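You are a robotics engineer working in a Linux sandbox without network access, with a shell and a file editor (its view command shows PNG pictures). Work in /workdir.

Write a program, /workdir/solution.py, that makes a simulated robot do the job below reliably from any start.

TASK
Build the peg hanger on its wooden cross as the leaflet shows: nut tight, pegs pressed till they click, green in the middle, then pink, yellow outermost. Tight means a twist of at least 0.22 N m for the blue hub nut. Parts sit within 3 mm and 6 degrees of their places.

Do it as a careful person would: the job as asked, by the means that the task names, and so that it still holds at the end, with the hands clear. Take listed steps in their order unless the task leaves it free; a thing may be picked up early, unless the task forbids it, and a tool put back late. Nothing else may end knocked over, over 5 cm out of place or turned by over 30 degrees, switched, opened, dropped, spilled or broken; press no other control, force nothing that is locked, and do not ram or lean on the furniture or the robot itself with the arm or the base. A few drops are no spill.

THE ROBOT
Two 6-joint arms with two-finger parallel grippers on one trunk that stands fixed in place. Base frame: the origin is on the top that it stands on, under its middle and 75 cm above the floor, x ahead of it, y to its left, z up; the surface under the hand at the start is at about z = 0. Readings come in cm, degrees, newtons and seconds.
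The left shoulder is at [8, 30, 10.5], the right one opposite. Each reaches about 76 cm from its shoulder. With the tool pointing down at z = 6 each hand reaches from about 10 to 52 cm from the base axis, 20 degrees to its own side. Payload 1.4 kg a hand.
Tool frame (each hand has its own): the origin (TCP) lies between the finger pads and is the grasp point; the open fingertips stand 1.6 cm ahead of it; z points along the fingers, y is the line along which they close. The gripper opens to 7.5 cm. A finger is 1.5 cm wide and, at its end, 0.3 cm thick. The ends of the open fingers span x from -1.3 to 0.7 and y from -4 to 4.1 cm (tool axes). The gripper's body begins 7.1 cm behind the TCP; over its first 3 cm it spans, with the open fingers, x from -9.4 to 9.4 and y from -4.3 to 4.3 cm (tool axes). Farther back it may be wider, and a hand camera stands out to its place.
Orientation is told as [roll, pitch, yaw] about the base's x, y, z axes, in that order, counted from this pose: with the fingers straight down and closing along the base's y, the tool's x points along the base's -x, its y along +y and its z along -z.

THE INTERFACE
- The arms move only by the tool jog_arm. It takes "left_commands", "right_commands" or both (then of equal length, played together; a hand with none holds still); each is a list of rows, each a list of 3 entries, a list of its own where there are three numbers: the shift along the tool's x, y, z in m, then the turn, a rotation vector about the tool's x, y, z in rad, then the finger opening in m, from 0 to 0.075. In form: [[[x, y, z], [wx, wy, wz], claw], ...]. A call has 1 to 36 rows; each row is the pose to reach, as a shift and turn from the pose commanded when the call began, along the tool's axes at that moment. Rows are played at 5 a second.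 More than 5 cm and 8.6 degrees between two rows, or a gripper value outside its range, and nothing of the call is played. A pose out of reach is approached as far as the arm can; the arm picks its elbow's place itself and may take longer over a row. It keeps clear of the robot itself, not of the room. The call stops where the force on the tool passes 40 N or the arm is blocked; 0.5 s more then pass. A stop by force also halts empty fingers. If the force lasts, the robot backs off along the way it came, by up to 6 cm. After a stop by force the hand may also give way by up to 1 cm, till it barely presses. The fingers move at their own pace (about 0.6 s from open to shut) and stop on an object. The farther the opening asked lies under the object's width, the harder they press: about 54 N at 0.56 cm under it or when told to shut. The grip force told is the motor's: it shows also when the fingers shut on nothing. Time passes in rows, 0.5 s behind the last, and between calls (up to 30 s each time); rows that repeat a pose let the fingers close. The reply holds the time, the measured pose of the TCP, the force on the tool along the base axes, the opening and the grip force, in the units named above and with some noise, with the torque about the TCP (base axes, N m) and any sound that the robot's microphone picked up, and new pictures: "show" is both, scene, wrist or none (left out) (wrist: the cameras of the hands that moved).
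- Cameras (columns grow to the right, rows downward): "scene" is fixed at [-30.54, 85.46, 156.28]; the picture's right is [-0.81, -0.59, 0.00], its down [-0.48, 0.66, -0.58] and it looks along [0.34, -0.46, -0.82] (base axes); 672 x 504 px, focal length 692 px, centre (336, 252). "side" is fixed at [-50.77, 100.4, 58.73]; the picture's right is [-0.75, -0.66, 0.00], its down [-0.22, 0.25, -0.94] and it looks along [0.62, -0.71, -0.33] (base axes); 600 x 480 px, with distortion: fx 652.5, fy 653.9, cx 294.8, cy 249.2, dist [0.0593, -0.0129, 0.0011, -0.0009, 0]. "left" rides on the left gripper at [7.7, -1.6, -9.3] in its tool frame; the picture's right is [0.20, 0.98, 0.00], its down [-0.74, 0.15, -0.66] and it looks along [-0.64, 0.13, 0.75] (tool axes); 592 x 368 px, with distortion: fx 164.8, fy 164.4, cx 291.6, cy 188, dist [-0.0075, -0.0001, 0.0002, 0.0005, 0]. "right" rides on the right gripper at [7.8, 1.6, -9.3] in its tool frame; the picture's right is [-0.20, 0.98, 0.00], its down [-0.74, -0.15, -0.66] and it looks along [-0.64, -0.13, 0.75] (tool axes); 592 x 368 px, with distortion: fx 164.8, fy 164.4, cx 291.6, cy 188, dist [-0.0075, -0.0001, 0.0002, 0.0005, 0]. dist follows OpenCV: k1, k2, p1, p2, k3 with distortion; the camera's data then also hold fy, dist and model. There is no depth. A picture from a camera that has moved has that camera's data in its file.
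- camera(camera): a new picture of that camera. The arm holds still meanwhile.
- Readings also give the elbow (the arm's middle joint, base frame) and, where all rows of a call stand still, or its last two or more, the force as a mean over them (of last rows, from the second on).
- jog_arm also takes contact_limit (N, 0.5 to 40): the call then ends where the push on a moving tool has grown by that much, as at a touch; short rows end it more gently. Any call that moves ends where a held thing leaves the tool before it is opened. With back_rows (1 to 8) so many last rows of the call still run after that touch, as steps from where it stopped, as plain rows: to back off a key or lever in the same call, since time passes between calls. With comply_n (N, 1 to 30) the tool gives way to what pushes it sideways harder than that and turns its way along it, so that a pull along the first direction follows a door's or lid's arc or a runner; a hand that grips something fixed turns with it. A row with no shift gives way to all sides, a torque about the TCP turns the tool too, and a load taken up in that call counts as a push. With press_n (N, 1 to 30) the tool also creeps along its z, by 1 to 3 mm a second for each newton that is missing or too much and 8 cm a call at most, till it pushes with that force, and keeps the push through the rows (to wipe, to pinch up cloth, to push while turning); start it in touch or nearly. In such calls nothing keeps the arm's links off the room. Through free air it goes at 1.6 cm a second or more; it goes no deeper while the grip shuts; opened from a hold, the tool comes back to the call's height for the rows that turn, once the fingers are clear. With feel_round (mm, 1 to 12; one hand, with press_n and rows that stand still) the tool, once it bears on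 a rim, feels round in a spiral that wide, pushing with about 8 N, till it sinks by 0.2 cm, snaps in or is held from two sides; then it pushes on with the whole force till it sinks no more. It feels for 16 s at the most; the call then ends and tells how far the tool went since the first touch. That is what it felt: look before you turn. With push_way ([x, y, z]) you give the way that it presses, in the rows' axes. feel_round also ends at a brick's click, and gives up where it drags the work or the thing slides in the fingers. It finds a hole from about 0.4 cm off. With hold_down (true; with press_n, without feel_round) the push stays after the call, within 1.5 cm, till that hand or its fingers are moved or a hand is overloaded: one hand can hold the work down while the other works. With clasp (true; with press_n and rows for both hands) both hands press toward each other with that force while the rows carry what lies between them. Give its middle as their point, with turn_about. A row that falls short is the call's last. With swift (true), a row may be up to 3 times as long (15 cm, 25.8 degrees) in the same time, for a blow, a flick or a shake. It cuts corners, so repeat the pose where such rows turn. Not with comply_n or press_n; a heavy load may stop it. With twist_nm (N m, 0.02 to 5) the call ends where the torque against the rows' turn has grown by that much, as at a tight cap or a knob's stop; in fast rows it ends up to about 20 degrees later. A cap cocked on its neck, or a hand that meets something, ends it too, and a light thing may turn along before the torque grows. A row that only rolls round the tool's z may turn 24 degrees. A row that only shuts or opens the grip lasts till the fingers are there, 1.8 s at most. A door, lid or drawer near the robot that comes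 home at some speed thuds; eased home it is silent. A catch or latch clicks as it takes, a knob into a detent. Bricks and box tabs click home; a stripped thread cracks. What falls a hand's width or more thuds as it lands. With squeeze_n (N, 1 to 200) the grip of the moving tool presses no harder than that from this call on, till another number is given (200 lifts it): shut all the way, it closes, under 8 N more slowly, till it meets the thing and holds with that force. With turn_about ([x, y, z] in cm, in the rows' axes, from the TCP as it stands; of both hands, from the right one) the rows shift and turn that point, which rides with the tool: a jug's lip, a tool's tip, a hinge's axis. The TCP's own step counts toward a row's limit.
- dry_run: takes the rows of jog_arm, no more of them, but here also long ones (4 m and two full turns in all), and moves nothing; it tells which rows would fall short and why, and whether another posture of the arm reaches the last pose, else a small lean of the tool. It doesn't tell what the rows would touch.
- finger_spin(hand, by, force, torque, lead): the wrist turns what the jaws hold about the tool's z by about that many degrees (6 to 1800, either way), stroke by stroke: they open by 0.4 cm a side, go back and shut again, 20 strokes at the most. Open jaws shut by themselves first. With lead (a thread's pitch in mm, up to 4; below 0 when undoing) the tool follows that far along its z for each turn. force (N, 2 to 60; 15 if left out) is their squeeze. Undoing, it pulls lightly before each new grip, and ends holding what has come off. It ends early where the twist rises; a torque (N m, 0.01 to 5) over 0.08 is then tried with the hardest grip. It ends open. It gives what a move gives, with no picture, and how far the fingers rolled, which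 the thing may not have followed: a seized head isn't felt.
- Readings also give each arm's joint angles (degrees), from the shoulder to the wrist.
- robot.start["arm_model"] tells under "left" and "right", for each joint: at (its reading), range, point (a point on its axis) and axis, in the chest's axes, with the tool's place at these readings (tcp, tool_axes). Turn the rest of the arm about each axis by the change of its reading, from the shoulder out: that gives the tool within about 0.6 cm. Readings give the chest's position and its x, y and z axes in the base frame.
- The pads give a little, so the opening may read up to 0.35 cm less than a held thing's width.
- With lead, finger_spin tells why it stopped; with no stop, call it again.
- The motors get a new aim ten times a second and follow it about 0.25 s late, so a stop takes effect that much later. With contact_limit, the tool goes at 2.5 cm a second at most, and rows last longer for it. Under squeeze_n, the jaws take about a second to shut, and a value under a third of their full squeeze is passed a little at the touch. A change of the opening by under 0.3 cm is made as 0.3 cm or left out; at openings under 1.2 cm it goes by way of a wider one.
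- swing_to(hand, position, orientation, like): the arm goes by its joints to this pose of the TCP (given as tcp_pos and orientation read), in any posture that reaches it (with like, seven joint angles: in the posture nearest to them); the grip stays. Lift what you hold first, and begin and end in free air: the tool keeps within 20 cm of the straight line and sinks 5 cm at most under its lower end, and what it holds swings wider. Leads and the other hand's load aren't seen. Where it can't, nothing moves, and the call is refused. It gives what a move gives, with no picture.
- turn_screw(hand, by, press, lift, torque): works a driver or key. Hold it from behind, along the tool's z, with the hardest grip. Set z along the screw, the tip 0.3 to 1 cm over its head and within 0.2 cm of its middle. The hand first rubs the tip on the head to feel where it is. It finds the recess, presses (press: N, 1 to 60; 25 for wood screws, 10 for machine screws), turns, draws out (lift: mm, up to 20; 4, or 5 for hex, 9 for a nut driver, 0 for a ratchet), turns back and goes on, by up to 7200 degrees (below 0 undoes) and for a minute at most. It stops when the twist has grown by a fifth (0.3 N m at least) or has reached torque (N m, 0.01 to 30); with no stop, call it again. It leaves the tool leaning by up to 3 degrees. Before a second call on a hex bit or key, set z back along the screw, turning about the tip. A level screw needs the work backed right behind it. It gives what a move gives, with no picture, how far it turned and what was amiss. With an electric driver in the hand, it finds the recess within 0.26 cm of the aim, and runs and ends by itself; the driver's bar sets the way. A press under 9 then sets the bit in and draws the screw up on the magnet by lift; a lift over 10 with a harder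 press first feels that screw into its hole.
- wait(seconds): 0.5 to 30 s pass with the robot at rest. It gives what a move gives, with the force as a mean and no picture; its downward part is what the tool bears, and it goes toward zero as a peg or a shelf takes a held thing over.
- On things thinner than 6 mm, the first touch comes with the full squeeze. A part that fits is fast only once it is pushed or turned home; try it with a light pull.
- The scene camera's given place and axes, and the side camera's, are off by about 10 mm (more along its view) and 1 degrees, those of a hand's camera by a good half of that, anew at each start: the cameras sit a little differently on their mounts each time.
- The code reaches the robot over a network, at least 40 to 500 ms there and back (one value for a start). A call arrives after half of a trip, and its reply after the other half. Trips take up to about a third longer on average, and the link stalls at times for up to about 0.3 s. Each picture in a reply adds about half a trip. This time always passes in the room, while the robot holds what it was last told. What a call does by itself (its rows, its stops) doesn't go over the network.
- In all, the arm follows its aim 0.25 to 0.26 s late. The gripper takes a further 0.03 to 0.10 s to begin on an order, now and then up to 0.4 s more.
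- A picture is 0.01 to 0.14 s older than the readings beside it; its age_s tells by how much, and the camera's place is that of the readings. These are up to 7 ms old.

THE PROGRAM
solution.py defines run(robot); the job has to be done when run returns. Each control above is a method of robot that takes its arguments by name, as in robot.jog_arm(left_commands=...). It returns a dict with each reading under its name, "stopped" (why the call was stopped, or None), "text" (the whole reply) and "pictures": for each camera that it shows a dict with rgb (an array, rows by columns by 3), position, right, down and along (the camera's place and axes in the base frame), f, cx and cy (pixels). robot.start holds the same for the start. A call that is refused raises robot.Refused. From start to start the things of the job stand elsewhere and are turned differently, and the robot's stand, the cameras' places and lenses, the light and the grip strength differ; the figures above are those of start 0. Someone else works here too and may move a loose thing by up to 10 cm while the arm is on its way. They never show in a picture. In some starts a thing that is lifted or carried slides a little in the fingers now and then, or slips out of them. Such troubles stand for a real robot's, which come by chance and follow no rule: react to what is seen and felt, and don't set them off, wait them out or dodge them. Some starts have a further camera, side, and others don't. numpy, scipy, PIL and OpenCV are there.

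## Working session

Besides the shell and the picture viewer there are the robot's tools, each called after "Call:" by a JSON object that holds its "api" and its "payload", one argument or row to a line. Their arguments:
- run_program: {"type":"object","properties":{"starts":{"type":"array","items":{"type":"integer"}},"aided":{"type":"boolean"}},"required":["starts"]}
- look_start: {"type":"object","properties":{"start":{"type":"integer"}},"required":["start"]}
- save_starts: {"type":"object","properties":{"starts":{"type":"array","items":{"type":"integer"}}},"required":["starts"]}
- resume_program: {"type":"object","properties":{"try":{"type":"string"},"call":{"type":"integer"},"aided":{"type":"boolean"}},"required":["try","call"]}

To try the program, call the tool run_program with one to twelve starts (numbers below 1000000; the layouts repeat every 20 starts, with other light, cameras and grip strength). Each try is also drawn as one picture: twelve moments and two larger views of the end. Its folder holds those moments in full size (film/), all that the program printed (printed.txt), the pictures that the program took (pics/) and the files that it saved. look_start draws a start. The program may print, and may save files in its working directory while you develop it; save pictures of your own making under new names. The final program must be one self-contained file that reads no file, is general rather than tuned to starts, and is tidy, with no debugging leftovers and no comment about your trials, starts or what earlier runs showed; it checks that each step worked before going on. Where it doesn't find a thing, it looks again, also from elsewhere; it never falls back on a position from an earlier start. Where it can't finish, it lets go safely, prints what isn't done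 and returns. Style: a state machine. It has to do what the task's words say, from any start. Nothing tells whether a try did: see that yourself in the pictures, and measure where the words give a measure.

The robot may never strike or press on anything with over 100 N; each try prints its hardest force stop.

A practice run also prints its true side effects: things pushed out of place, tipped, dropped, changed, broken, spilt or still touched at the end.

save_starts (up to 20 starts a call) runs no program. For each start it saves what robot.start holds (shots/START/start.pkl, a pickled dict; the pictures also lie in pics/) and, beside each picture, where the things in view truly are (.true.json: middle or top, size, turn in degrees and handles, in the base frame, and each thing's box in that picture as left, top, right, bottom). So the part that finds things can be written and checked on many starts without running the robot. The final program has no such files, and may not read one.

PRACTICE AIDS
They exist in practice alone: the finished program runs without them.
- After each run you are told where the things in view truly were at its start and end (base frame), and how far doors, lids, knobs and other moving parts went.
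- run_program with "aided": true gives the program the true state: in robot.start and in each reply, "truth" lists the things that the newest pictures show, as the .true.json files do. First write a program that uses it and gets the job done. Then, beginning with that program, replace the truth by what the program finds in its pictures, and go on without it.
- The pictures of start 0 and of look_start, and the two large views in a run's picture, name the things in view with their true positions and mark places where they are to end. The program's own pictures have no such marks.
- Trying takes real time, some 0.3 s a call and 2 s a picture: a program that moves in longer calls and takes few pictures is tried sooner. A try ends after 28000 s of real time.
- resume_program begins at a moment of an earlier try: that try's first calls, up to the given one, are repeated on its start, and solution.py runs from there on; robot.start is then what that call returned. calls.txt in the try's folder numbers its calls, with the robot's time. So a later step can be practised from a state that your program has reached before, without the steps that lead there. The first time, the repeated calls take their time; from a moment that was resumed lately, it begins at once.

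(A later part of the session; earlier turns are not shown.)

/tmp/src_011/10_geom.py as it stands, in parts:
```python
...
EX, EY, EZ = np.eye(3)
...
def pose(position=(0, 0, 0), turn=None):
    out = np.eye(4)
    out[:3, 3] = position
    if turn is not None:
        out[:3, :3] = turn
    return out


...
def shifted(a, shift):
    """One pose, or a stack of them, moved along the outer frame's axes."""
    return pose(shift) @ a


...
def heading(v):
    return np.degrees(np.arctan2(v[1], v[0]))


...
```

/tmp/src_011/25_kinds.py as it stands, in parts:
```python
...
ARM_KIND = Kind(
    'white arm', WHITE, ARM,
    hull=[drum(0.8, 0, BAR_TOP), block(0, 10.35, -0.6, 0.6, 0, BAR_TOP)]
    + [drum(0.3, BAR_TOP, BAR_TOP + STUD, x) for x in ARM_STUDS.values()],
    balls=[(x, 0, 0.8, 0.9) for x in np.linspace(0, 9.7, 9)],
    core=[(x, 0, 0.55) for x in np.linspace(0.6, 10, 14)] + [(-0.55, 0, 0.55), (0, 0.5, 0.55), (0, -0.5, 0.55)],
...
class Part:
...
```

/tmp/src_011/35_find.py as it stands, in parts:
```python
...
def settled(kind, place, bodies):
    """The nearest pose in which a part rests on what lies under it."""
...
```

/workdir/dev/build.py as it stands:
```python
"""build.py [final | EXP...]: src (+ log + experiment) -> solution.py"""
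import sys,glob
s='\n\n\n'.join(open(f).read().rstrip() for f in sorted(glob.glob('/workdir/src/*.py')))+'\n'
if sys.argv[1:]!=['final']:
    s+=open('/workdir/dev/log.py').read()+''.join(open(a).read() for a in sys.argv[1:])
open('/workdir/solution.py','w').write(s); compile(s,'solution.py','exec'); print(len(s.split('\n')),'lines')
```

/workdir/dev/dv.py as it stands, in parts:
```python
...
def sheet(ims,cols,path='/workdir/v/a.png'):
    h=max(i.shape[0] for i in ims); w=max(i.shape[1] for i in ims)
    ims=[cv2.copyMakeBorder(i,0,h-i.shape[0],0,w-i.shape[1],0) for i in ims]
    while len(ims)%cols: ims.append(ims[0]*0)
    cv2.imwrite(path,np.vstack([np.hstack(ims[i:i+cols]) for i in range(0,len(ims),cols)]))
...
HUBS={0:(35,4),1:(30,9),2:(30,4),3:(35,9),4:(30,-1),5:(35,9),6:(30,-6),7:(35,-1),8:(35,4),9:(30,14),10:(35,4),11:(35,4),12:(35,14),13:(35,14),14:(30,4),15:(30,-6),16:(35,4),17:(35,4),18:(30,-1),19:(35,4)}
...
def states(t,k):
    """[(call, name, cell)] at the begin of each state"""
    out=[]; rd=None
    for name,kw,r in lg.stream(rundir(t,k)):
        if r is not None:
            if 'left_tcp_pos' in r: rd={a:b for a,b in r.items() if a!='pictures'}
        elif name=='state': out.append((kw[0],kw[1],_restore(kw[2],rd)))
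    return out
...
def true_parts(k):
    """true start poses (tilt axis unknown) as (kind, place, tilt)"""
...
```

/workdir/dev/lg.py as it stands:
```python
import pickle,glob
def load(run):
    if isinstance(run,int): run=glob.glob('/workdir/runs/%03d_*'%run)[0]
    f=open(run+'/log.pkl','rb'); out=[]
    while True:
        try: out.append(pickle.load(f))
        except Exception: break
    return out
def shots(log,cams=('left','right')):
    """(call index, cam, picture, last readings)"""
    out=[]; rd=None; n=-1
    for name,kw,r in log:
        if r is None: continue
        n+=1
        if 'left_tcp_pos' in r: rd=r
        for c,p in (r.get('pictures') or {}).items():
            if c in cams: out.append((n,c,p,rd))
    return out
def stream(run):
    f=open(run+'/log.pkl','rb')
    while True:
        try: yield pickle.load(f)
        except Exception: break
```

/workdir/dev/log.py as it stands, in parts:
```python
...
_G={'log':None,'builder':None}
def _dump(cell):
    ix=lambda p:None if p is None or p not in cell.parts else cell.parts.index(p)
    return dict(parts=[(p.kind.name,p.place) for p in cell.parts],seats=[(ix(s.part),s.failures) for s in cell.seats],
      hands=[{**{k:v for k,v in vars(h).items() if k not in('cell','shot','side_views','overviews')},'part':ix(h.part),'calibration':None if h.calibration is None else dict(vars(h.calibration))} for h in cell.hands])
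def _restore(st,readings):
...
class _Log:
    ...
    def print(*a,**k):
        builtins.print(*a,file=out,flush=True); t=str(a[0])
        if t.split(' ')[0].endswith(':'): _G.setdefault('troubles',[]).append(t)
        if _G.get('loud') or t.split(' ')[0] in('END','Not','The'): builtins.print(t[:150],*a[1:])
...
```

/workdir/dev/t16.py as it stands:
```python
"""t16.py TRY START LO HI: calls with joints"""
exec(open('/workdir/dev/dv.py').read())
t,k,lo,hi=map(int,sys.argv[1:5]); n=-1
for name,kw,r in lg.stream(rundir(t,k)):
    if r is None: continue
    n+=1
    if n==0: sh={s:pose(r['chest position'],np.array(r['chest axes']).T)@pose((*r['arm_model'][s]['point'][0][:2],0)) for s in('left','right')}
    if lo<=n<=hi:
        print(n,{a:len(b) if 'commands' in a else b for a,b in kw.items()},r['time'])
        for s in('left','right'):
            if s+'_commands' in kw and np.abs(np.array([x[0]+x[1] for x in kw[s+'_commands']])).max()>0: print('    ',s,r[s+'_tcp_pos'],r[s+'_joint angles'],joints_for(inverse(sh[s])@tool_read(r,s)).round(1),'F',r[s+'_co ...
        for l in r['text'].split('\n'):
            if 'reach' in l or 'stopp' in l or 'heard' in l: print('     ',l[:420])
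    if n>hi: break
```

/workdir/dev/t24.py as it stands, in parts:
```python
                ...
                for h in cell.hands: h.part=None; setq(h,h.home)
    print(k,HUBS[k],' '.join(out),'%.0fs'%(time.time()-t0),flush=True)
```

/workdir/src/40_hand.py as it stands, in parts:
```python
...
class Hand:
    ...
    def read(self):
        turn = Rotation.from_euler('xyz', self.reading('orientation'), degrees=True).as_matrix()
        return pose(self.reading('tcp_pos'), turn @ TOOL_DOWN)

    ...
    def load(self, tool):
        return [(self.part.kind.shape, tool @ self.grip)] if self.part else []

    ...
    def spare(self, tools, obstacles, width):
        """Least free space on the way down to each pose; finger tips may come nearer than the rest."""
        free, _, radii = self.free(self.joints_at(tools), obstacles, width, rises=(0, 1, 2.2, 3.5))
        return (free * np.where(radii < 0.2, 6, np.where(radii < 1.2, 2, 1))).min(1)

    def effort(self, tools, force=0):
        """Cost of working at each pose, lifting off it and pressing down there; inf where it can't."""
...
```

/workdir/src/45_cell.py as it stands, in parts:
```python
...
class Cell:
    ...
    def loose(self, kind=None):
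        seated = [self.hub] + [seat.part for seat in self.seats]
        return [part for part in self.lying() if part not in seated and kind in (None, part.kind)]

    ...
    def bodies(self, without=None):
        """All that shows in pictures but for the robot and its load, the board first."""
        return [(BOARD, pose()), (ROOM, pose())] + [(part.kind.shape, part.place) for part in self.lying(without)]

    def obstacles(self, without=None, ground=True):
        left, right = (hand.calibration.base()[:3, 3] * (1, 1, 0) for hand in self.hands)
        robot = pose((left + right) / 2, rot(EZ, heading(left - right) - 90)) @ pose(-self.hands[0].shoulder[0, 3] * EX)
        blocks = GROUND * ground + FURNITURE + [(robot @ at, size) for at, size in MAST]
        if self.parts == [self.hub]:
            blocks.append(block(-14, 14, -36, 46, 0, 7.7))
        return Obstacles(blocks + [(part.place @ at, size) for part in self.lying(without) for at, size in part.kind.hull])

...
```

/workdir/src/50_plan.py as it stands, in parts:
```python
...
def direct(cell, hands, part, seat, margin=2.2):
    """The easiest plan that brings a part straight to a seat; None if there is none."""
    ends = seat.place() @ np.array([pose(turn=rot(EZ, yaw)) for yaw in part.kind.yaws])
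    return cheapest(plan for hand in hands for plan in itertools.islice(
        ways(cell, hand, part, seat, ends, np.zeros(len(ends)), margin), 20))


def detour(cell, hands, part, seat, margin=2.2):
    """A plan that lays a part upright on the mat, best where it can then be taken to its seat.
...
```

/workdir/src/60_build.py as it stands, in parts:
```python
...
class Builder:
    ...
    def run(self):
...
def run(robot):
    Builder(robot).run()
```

```bash
cd /workdir && export OMP_NUM_THREADS=1 && sed -i "s/^    print(k,HUBS\[k\]/        if seat.part is None: break\n    print(k,HUBS[k]/" dev/t24.py && python dev/t24.py 14 15 16 17 18 19 2>&1; tail -n +6 /tmp/a.txt
```

```text
14 (30, 4) w1.4/llr/26 w0.7/llr/26 w2.0/lRlr/29 !!no white arm lies where a hand can take it !!no white arm lies where a hand can take it !!no white arm lies where a hand can take it !!no white arm lies where a hand can take it 32s
15 (30, -6) w2.1/rrl/26 w1.8/lRlr/25 w2.2/Lrrl/25 wD18.3/llr/25 w2.0/lRlr/26 b1.4/llr/24 g7.0/Rllr/21 p1.5/rLrl/29 p1.5/rLrl/25 p1.1/rrl/25 p1.1/rrl/21 y1.9/rrl/29 y2.0/rLrl/25 y0.9/rrl/30 y1.0/rrl/21 50s
16 (35, 4) w1.6/llr/25 w3.2/llr/20 w2.3/lRlr/28 w1.0/llr/26 b1.3/llr/20 g3.0/rLrl/21 p2.0/Rllr/29 p3.1/rLrl/21 p1.7/rrl/25 p2.0/rrl/21 y5.4/rrl/21 y2.8/Rllr/25 y1.5/rrl/25 y1.4/rrl/21 37s
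17 (35, 4) w1.4/llr/25 w1.0/llr/25 w1.4/lRlr/29 w1.1/llr/26 b1.0/llr/20 g4.3/Rllr/21 p2.0/Rllr/29 p3.1/rLrl/21 p1.7/rrl/25 p2.0/rrl/21 y5.1/rrl/21 y2.8/Rllr/25 y1.5/rrl/25 y1.4/rrl/21 42s
18 (30, -1) w2.6/llr/25 w0.7/llr/25 wD5.4/lRlr/26 !!the left hand finds no clear way w2.4/rrl/25 w6.9/Lrrl/21 b1.3/lRlr/20 g2.0/rLrl/25 p1.9/rrl/29 p1.9/rLrl/25 p1.2/rrl/25 p1.4/rrl/21 y3.4/rrl/29 y3.1/Rllr/22 y1.0/rrl/29 y1.0/rrl/21 58s
19 (35, 4) w1.9/llr/25 w1.5/llr/25 w2.4/lRlr/28 w2.0/llr/26 b1.6/llr/20 g4.3/Rllr/21 p2.0/Rllr/29 p3.1/rLrl/21 p1.7/rrl/25 p2.0/rrl/21 y5.1/rrl/21 y2.8/Rllr/25 y1.5/rrl/25 y1.4/rrl/21 45s
5 (35, 9) w1.1/llr/24 w1.1/llr/23 w1.1/lRlr/29 w2.0/llr/25 b1.0/llr/20 g2.7/rLrl/21 p1.6/Rllr/29 p3.0/Rllr/21 p1.9/rrl/25 p2.4/rrl/21 y3.5/Rllr/29 y3.3/Rllr/25 y1.7/rrl/25 y1.9/rrl/25 35s
6 (30, -6) w2.2/llr/22 w2.1/Lrrl/23 w2.7/Lrrl/23 w1.9/lRlr/21 b1.7/lRlr/20 g7.0/Rllr/21 p1.5/rLrl/29 p1.5/rLrl/25 p1.1/rrl/25 p1.1/rrl/21 y1.9/rrl/29 y2.0/rLrl/25 y0.9/rrl/30 y1.0/rrl/21 48s
7 (35, -1) w2.8/llr/25 w1.0/llr/26 w3.0/lRlr/28 w6.8/llr/20 b1.4/lRlr/20 g2.7/rLrl/21 p2.3/rLrl/29 p2.3/rrl/21 p1.5/rrl/25 p1.5/rrl/21 y4.1/rrl/21 y3.5/Rllr/23 y1.3/rrl/29 y1.3/rrl/21 47s
8 (35, 4) w1.5/llr/25 w1.2/llr/25 w2.3/lRlr/29 w1.2/llr/26 b1.0/llr/20 g4.3/Rllr/21 p2.0/Rllr/29 p3.1/rLrl/21 p1.7/rrl/25 p2.0/rrl/21 y5.1/rrl/21 y2.8/Rllr/25 y1.5/rrl/25 y1.4/rrl/21 42s
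9 (30, 14) w0.7/llr/25 w1.3/llr/21 w1.0/lRlr/33 wD7.1/lRlr/32 w7.0/Lrrl/24 b0.9/lRlr/24 g2.3/Rllr/25 p1.6/Rllr/29 p1.1/Rllr/25 p2.0/rLrl/25 p2.0/Rllr/21 y1.5/Rllr/29 y1.6/Rllr/29 y1.6/rrl/25 y1.7/Rllr/25 53s
```

```bash
cd /workdir && export OMP_NUM_THREADS=1 && python - <<'EOF'
exec(open('/workdir/dev/dv.py').read())
for k in (14,18,9,11):
    print(k,HUBS[k],[(kind.name[0],P[:3,3].round(1).tolist(),round(heading(P[:,0])),t) for kind,P,t in true_parts(k)[:5]])
ims=[cv2.resize(cv2.imread('/workdir/shots/%d/pics/000_%s.png'%(k,c)),None,fx=1.3,fy=1.3) for k in (14,18) for c in ('scene','left')]
sheet(ims,2)
EOF
```

```text
14 (30, 4) [('w', [1.1, 19.2, 1.3], -170, 6), ('w', [-8.7, 37.5, 0.0], 3, 0), ('w', [6.7, 24.9, 1.4], -66, 14), ('w', [6.3, 41.1, 0.5], -39, 8), ('b', [-11.2, 29.2, 0.8], 0, 0)]
18 (30, -1) [('w', [2.1, 44.1, 0.4], -120, 5), ('w', [8.2, 15.0, 1.4], 130, 10), ('w', [-10.0, 29.9, 0.8], 100, 0), ('w', [12.7, 34.5, 0.6], 142, 9), ('b', [-6.2, 19.4, 0.8], 0, 0)]
9 (30, 14) [('w', [-7.5, 32.9, 1.4], 1, 7), ('w', [-1.5, 22.5, 1.7], 0, 0), ('w', [-4.1, 37.7, 0.0], -4, 0), ('w', [-17.6, 29.9, 0.8], -4, 0), ('b', [-12.9, 18.2, 0.8], 0, 0)]
11 (35, 4) [('w', [-1.1, 26.8, 1.2], -123, 8), ('w', [-4.0, 40.1, 0.4], -26, 9), ('w', [13.6, 25.8, 1.4], -167, 8), ('w', [14.0, 32.2, 1.3], -161, 8), ('b', [-12.8, 23.5, 0.8], 0, 0)]
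```

View /workdir/v/a.png

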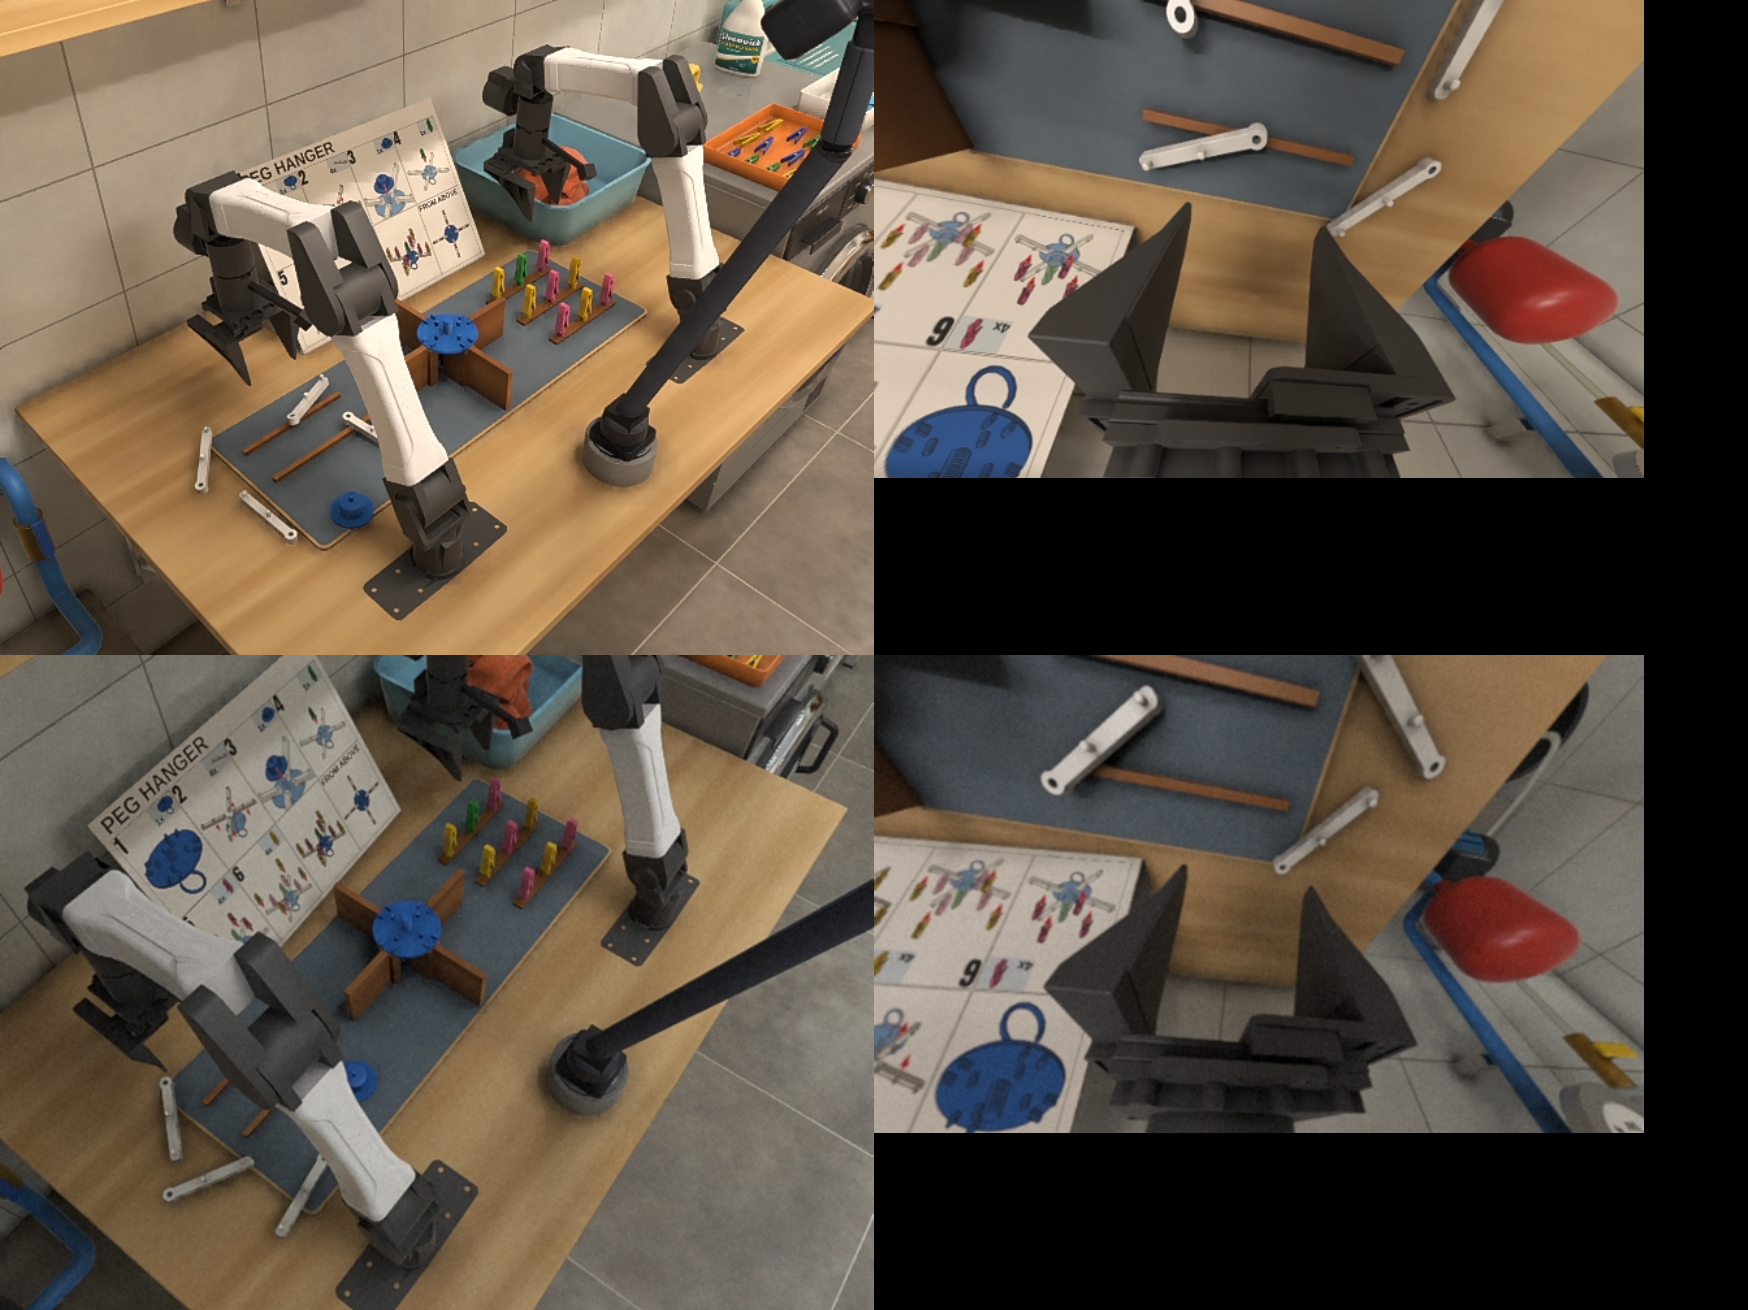

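```bash
cd /workdir && export OMP_NUM_THREADS=1 && sed -n '/^FETCH n=106/,/^CARRY/p' runs/011_start9/trace.txt | cut -c1-200; python dev/t16.py 11 9 107 112 | cut -c1-220; cat > /tmp/t.py <<'EOF'
exec(open('/workdir/dev/dv.py').read())
base=[s for s in states(11,0) if s[1]=='choose'][0][2]
k=14
cell=_restore(_dump(base),dict(base.readings))
kind,P,t=true_parts(k)[1]
print(P[:3,3], settled(kind,shifted(P,0.5*EZ),cell.bodies()[:2]))
cell.parts=[cell.hub,Part(kind,P)]
for h in cell.hands:
    h.calibration.origin=pose((-HUBS[k][0],-HUBS[k][1],0))@h.shoulder; h.calibration.state=np.zeros(24); h.bias=np.eye(4)
h=cell.hands[0]; part=cell.parts[1]
c,g,w,p=kind.grasps; e=h.effort(P@g); ok=np.isfinite(e)&p
for m in (2.2,1.2,0.6):
    sp=h.spare(P@g[ok],cell.obstacles(),1.2+m); print(m,ok.sum(),np.sort(sp)[-5:])
EOF
python /tmp/t.py
```

```text
FETCH n=106 t=236 cpu=89 left white arm cost 6.7 seat grasp [2.72 0.   1.88] lean 24/24 open 2.4 end [-2.46  0.03  8.34]
FETCH: the fingers do not get down to the white arm
RECOVER n=113 t=255 cpu=91 
SURVEY n=114 t=257 cpu=91 
    measure 119 pink peg sup 0.00/0 [ -7.49 -31.06   4.51] y-88.7 t0.2 | off [ 0.01 -0.06  0.01] y-90.0 t0
    measure 119 yellow peg sup 0.30/10 [ -7.51 -25.04   4.48] y88.1 t0.4 | off [-0.01 -0.04 -0.02] y-90.0 t0
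      hub [-0.05  0.01  5.94] y-0.0 t0.0 | off [-0.05  0.01  0.04] y-89.0 t0 
      white arm [-0.08 -7.09  9.33] y-91.0 t0.1 | off [0.02 0.01 0.03] y-91.0 t0 seat [-0.05  0.06 -0.  ] [ 0.   0.1 -1. ]
      white arm [7.13 0.   9.32] y-0.6 t0.2 | off [0.03 0.   0.02] y-1.0 t0 seat [ 0.03  0.04 -0.  ] [ 0.1  0.2 -0.6]
      white arm [ 0.65 37.48  1.08] y-2.9 t0.7 | off [0.05 0.08 0.08] y-4.0 t0 
      white arm [0.   7.1  9.34] y88.6 t0.1 | off [0.   0.   0.04] y89.0 t0 seat [-0.06  0.06  0.  ] [ 0.   0.1 -1.4]
      blue nut [-12.99  18.09   2.19] y55.2 t5.0 | off [-0.09 -0.11 -0.11] y171.0 t0 
CHOOSE n=119 t=279 cpu=94 
FETCH n=119 t=279 cpu=95 left white arm cost 10.0 seat grasp [2.72 0.   1.88] lean 24/24 open 2.4 end [-2.45  0.01  8.34]
    shut 127 1.09 57.0
CARRY n=129 t=302 cpu=96 
107 {'show': 'none', 'left_commands': 19} 243.7
     left [25.9, 46.46, 24.98] [-40.0, -9.8, 0.0, 84.9, 79.9, 89.2, -0.6] [40.  -9.8 85.  79.8 -0.8  0.6] F [1.4, 0.3, 0.9] 2.21
108 {'show': 'none', 'right_commands': 5} 245.3
     right [26.96, -3.52, 13.7] [51.7, 10.2, 0.0, 90.0, 65.4, 94.6, 16.7] [51.8 10.3 89.9 65.4 -4.6 16.7] F [1.1, 1.8, 1.7] 0.0
109 {'show': 'wrist', 'left_commands': 22} 250.3
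     left [26.97, 53.79, 7.07] [-66.8, -5.8, 0.0, 132.0, 37.6, 68.5, 111.1] [  66.8   -5.8  132.1   37.5  -21.5 -111.2] F [-0.9, -0.3, 0.4] 2.51
110 {'show': 'none', 'left_commands': 2} 252.2
     left [27.28, 53.75, 4.74] [-66.7, -2.2, 0.0, 134.7, 32.2, 67.6, 111.1] [  66.7   -2.2  134.7   32.2  -22.4 -111. ] F [-0.4, -0.7, 1.4] 2.51
111 {'show': 'wrist', 'left_commands': 4} 253.6
     left [27.17, 53.71, 3.85] [-67.5, -0.8, 0.0, 136.1, 29.7, 66.1, 110.1] [  67.5   -0.7  136.2   29.6  -23.8 -110.1] F [-2.0, -0.9, 6.2] 2.51
112 {'show': 'none', 'left_commands': 1} 254.6
     left [27.19, 53.73, 3.73] [-67.3, -0.2, 0.0, 135.6, 30.4, 66.5, 110.4] [  67.3   -0.2  135.6   30.3  -23.5 -110.3] F [-10.5, -3.3, 15.0] 2.51
[-8.74 37.45  0.  ] [[ 1.   -0.05 -0.   -8.74]
 [ 0.05  1.    0.   37.45]
 [ 0.   -0.    1.    0.01]
 [ 0.    0.    0.    1.  ]]
2.2 162 [-0.63 -0.63 -0.63 -0.62 -0.61]
1.2 162 [1.66 1.68 1.73 1.74 1.79]
0.6 162 [1.29 1.33 1.34 1.34 1.39]
```

```bash
cd /workdir && export OMP_NUM_THREADS=1 && sed -i "s/^        if seat.part is None: break/        if seat.part is None: print([(p.place.round(2)) for p in cell.loose(seat.kind)]); pickle.dump((_dump(cell),cell.readings),open('\/tmp\/st.pkl','wb')); break/" dev/t24.py && python dev/t24.py 14 | cut -c1-150; cat > /tmp/t.py <<'EOF'
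exec(open('/workdir/dev/dv.py').read())
cell=_restore(*pickle.load(open('/tmp/st.pkl','rb')))
h=cell.hands[0]; part=cell.loose(ARM_KIND)[0]; kind=ARM_KIND; P=part.place
c,g,w,p=kind.grasps; e=h.effort(P@g); ok=np.isfinite(e)&p
for m in (2.2,1.2,0.6):
    sp=h.spare(P@g[ok],cell.obstacles(),1.2+m); print(m,ok.sum(),(sp>0).sum(),np.sort(sp)[-5:])
    seat=[s for s in cell.seats if s.part is None][0]
    print(direct(cell,cell.hands,part,seat,m) is not None,detour(cell,cell.hands,part,seat,m) is not None)
EOF
python /tmp/t.py
```

```text
[array([[ 0.79,  0.47,  0.39,  6.04],
       [-0.61,  0.62,  0.49, 40.75],
       [-0.01, -0.63,  0.78,  0.53],
       [ 0.  ,  0.  ,  0.  ,  1.  ]])]
14 (30, 4) w1.4/llr/26 w0.7/llr/26 w2.0/lRlr/29 !!no white arm lies where a hand can take it !!no white arm lies where a hand can take it !!no white a
2.2 62 0 [-1.07 -1.07 -1.07 -1.07 -1.07]
False False
1.2 62 0 [-0.67 -0.67 -0.67 -0.67 -0.67]
False False
0.6 62 0 [-0.67 -0.67 -0.67 -0.67 -0.67]
False False
```

```bash
cd /workdir && export OMP_NUM_THREADS=1 && free -m | head -2 && cat > dev/x2.py <<'EOF'


def experiment(b):
    if _os.getcwd().endswith(('start21','start22')): globals()['TWIST']=1.3
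    b.run()
EOF
python dev/build.py dev/x2.py && sed -n 1,200p dev/mock.py | head -70; (timeout 560 python dev/mock.py 18 > /tmp/mock.txt 2>&1; tail -5 /tmp/mock.txt | cut -c1-300)
```

```text
               total        used        free      shared  buff/cache   available
Mem:            3984         352        3277          13         584        3632
2092 lines
"""kinematic stand-in for the robot: mock.py START (runs solution.py in /tmp/mock)"""
import sys,os,pickle,json,time
exec(compile(open('/workdir/solution.py').read(),'/workdir/solution.py','exec'))
HUBS={0:(35,4),1:(30,9),2:(30,4),3:(35,9),4:(30,-1),5:(35,9),6:(30,-6),7:(35,-1),8:(35,4),9:(30,14),10:(35,4),11:(35,4),12:(35,14),13:(35,14),14:(30,4),15:(30,-6),16:(35,4),17:(35,4),18:(30,-1),19:(35,4)}
OFF={ARM_KIND:(4.75,0,1),NUT_KIND:(0,0,1.5),HUB_KIND:(0,0,5.9)}
class Mock:
    class Refused(Exception): pass
    def __init__(s,k):
        s.start=pickle.load(open(f'/workdir/shots/{k}/start.pkl','rb')); s.hub=pose((*HUBS[k],0)); s.t=0
        seen={}
        for c in ['scene','left','right']:
            for x in json.load(open(f'/workdir/shots/{k}/pics/000_{c}.true.json'))['things']:
                if 'size' in x: seen[(x['name'],tuple(x['centre']))]=x
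        s.parts=[Part(HUB_KIND,pose())]
        for x in seen.values():
            c=np.array(x['centre'])-s.hub[:3,3]; n=x['name']
            if 'arm' in n: s.parts.append(Part(ARM_KIND,pose(c,rot(EZ,x['yaw'])@rot(EX,90*(x['tilt']>60)))@pose((-4.75,0,-1))))
            elif 'nut' in n: s.parts.append(Part(NUT_KIND,pose(c-(0,0,1.5))))
        for (x,y),c in zip(itertools.product((-7.5,-.5,6.5),(-31,-25,-19)),(PINK,YELLOW)*3+(PINK,GREEN,YELLOW)): s.parts.append(Part(PEG_KINDS[c],pose((x,y,1.4),rot(EZ,-90))))
        s.T={};s.w={};s.mount={};s.held={};s.sh={};s.tq=0;s.heard=None
        for c in('left','right'):
            s.T[c]=pose(s.start[c+'_tcp_pos'],Rotation.from_euler('xyz',s.start[c+'_orientation'],degrees=True).as_matrix()@TOOL_DOWN); s.w[c]=7.5
            s.mount[c]=inverse(s.T[c])@Picture(s.start['pictures'][c]).told; s.held[c]=None; s.sh[c]=pose((6,30 if c=='left' else -30,10.5))
        s.cmd=dict(s.T)
        for c in('left','right'): s.start['pictures'][c]=s.pic(c)
        s.start['truth']=s.truth()
    def truth(s):
        return [dict(name='blue hanger hub' if p.kind is HUB_KIND else 'blue hub nut' if p.kind is NUT_KIND else p.kind.name,size=0,centre=apply(s.hub@p.place,OFF.get(p.kind,(0,0,3.1))).round(2),yaw=round(heading(p.place[:,0])),tilt=round(angle(p.place[:3,2],EZ))) for p in s.parts]
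    def pic(s,c):
        d=dict(s.start['pictures'][c]); d['dist']=None; p=Picture(d); p.pose=inverse(s.hub)@s.T[c]@s.mount[c]
        B=[(BOARD,pose()),(ROOM,pose())]+[(q.kind.shape,q.place) for q in s.parts]+[(gripper_shape(s.w[h]),inverse(s.hub)@s.T[h]) for h in s.T]
        px=np.stack(np.meshgrid(np.arange(592.),np.arange(368.)),-1).reshape(-1,2)
        col=p.render(B,px)[1]
        m=np.vstack([COLOUR_MEAN,[0.15,-0.2,4.45]]); rgb=np.exp(np.c_[m[:,0],0*m[:,0],m[:,1]]); rgb=rgb/rgb.mean(1,keepdims=True)*np.exp(m[:,2:])-6
        d['rgb']=cv2.GaussianBlur(rgb[col].reshape(368,592,3),None,0.7).clip(0,255).astype(np.uint8); return d
    def reply(s,show=(),text='',stopped=None):
        r={k:v for k,v in s.start.items() if k not in('pictures','arm_model','truth')}; r.update(time=round(s.t,1),text=text,stopped=stopped,pictures={c:s.pic(c) for c in show},truth=s.truth(),heard=s.heard); s.heard=None
        for c in s.T:
            r[c+'_tcp_pos']=s.T[c][:3,3].round(2).tolist(); r[c+'_orientation']=Rotation.from_matrix(s.T[c][:3,:3]@TOOL_DOWN).as_euler('xyz',degrees=True).round(1).tolist(); r[c+'_width']=s.w[c]; r[c+'_gripper_force']=54*(s.held[c] is not None); r[c+'_torque']=[0,0,s.tq]
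        return r
    def jog_arm(s,show='none',**kw):
        moved=[]; text=''; stopped=None
        for c in s.T:
            rows=kw.get(c+'_commands')
            if not rows: continue
            moved.append(c); T0=last=s.cmd[c]; assert len(rows)<=36; n=len(rows)
            for d,w,o in rows:
                T=T0@from_twist(np.r_[np.array(d)*100,w]); g=gap(last,T); last=T
                if g[0]>5*(1+2*kw.get('swift',0)) or g[1]>8.6*(1+2*kw.get('swift',0)): raise s.Refused(str(g))
                if leeway(joints_for(inverse(s.sh[c])@T))<-1: text='out of reach'; print('OUT OF REACH',joints_for(inverse(s.sh[c])@T)); break
                s.cmd[c]=T; tool=inverse(s.hub)@T; H=s.held[c]
                if H is not None:
                    q,grip,width=H; P=tool@grip; r=np.hypot(*P[:2,3])
                    if q.kind is NUT_KIND and r<1.5 and P[2,3]<10.5 and q.place[2,3]<10.55:
                        a=wrap(heading(P[:,0])-heading(q.place[:,0])); z=q.place[2,3]+a/360*.2; q.place=pose((0,0,z),rot(EZ,heading(P[:,0]))); s.T[c]=s.hub@q.place@inverse(grip)
                        s.tq=max(0,(9.4-z)*1800*0.015) if a<0 else 0 if a>0 else s.tq
                        if 'twist_nm' in kw and s.tq>kw['twist_nm']: stopped='the torque grew'; s.cmd[c]=s.T[c]; break
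                    else:
                        floor=None if r>13 or P[2,3]<6 or q.place[2,3]<8 else 8.3 if q.kind is ARM_KIND else 10.5 if q.kind is NUT_KIND else 11.5 if r<1.5 else 9.4
                        if floor and P[2,3]<floor-0.01 and (q.kind is not NUT_KIND or r<1.5):
                            if 'peg' in q.kind.name and floor-P[2,3]>0.8 and not hasattr(q,'snap'): q.snap=1; s.heard='snap'
                            q.place=shifted(q.place,(floor-q.place[2,3])*EZ) if floor-P[2,3]>0.25 else shifted(P,(floor-P[2,3])*EZ); s.T[c]=s.hub@q.place@inverse(grip)
                        else: q.place=P; s.T[c]=T
                    if o*100>width:
                        s.held[c]=None; s.T[c]=T
                        if q.place[2,3]<5: q.place=pose((*q.place[:2,3],0.8),rot(EZ,heading(q.place[:,0])))
                else:
                    s.T[c]=T
                    if o==0 and s.w[c]>0:
                        for q in s.parts[1:]:
      yellow peg [ 0.33 11.76 12.51] y88.2 t0.3 | off [ 0.   -0.01  0.01] y-92 t0 seat [-0.04  0.01  0.  ] [0.  0.3 0.2]
      yellow peg [ -0.35 -11.76  12.5 ] y-91.8 t0.2 | off [ 0.    0.01 -0.  ] y88 t0 seat [-0.01 -0.02 -0.03] [-0.1 -0.1  0.2]
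      yellow peg [11.69 -0.31 12.51] y-2.2 t0.3 | off [-0.02  0.01  0.01] y178 t0 seat [-0.07 -0.   -0.01] [-0.1 -0.2 -0.2]
END t=720 calls=401 cpu=417 rss=271 setbacks=0.8 {}
robot s 720.3999999999992 real 469.9890503883362
```

```bash
cd /workdir && cat > dev/x2.py <<'EOF'


def experiment(b):
    hub=_G['log'].hub
    if hub is not None and abs(hub[0]-30)<1 and hub[1]>8: globals()['TWIST']=1.3
    b.run()
EOF
python dev/build.py dev/x2.py
```

```text
2093 lines
```

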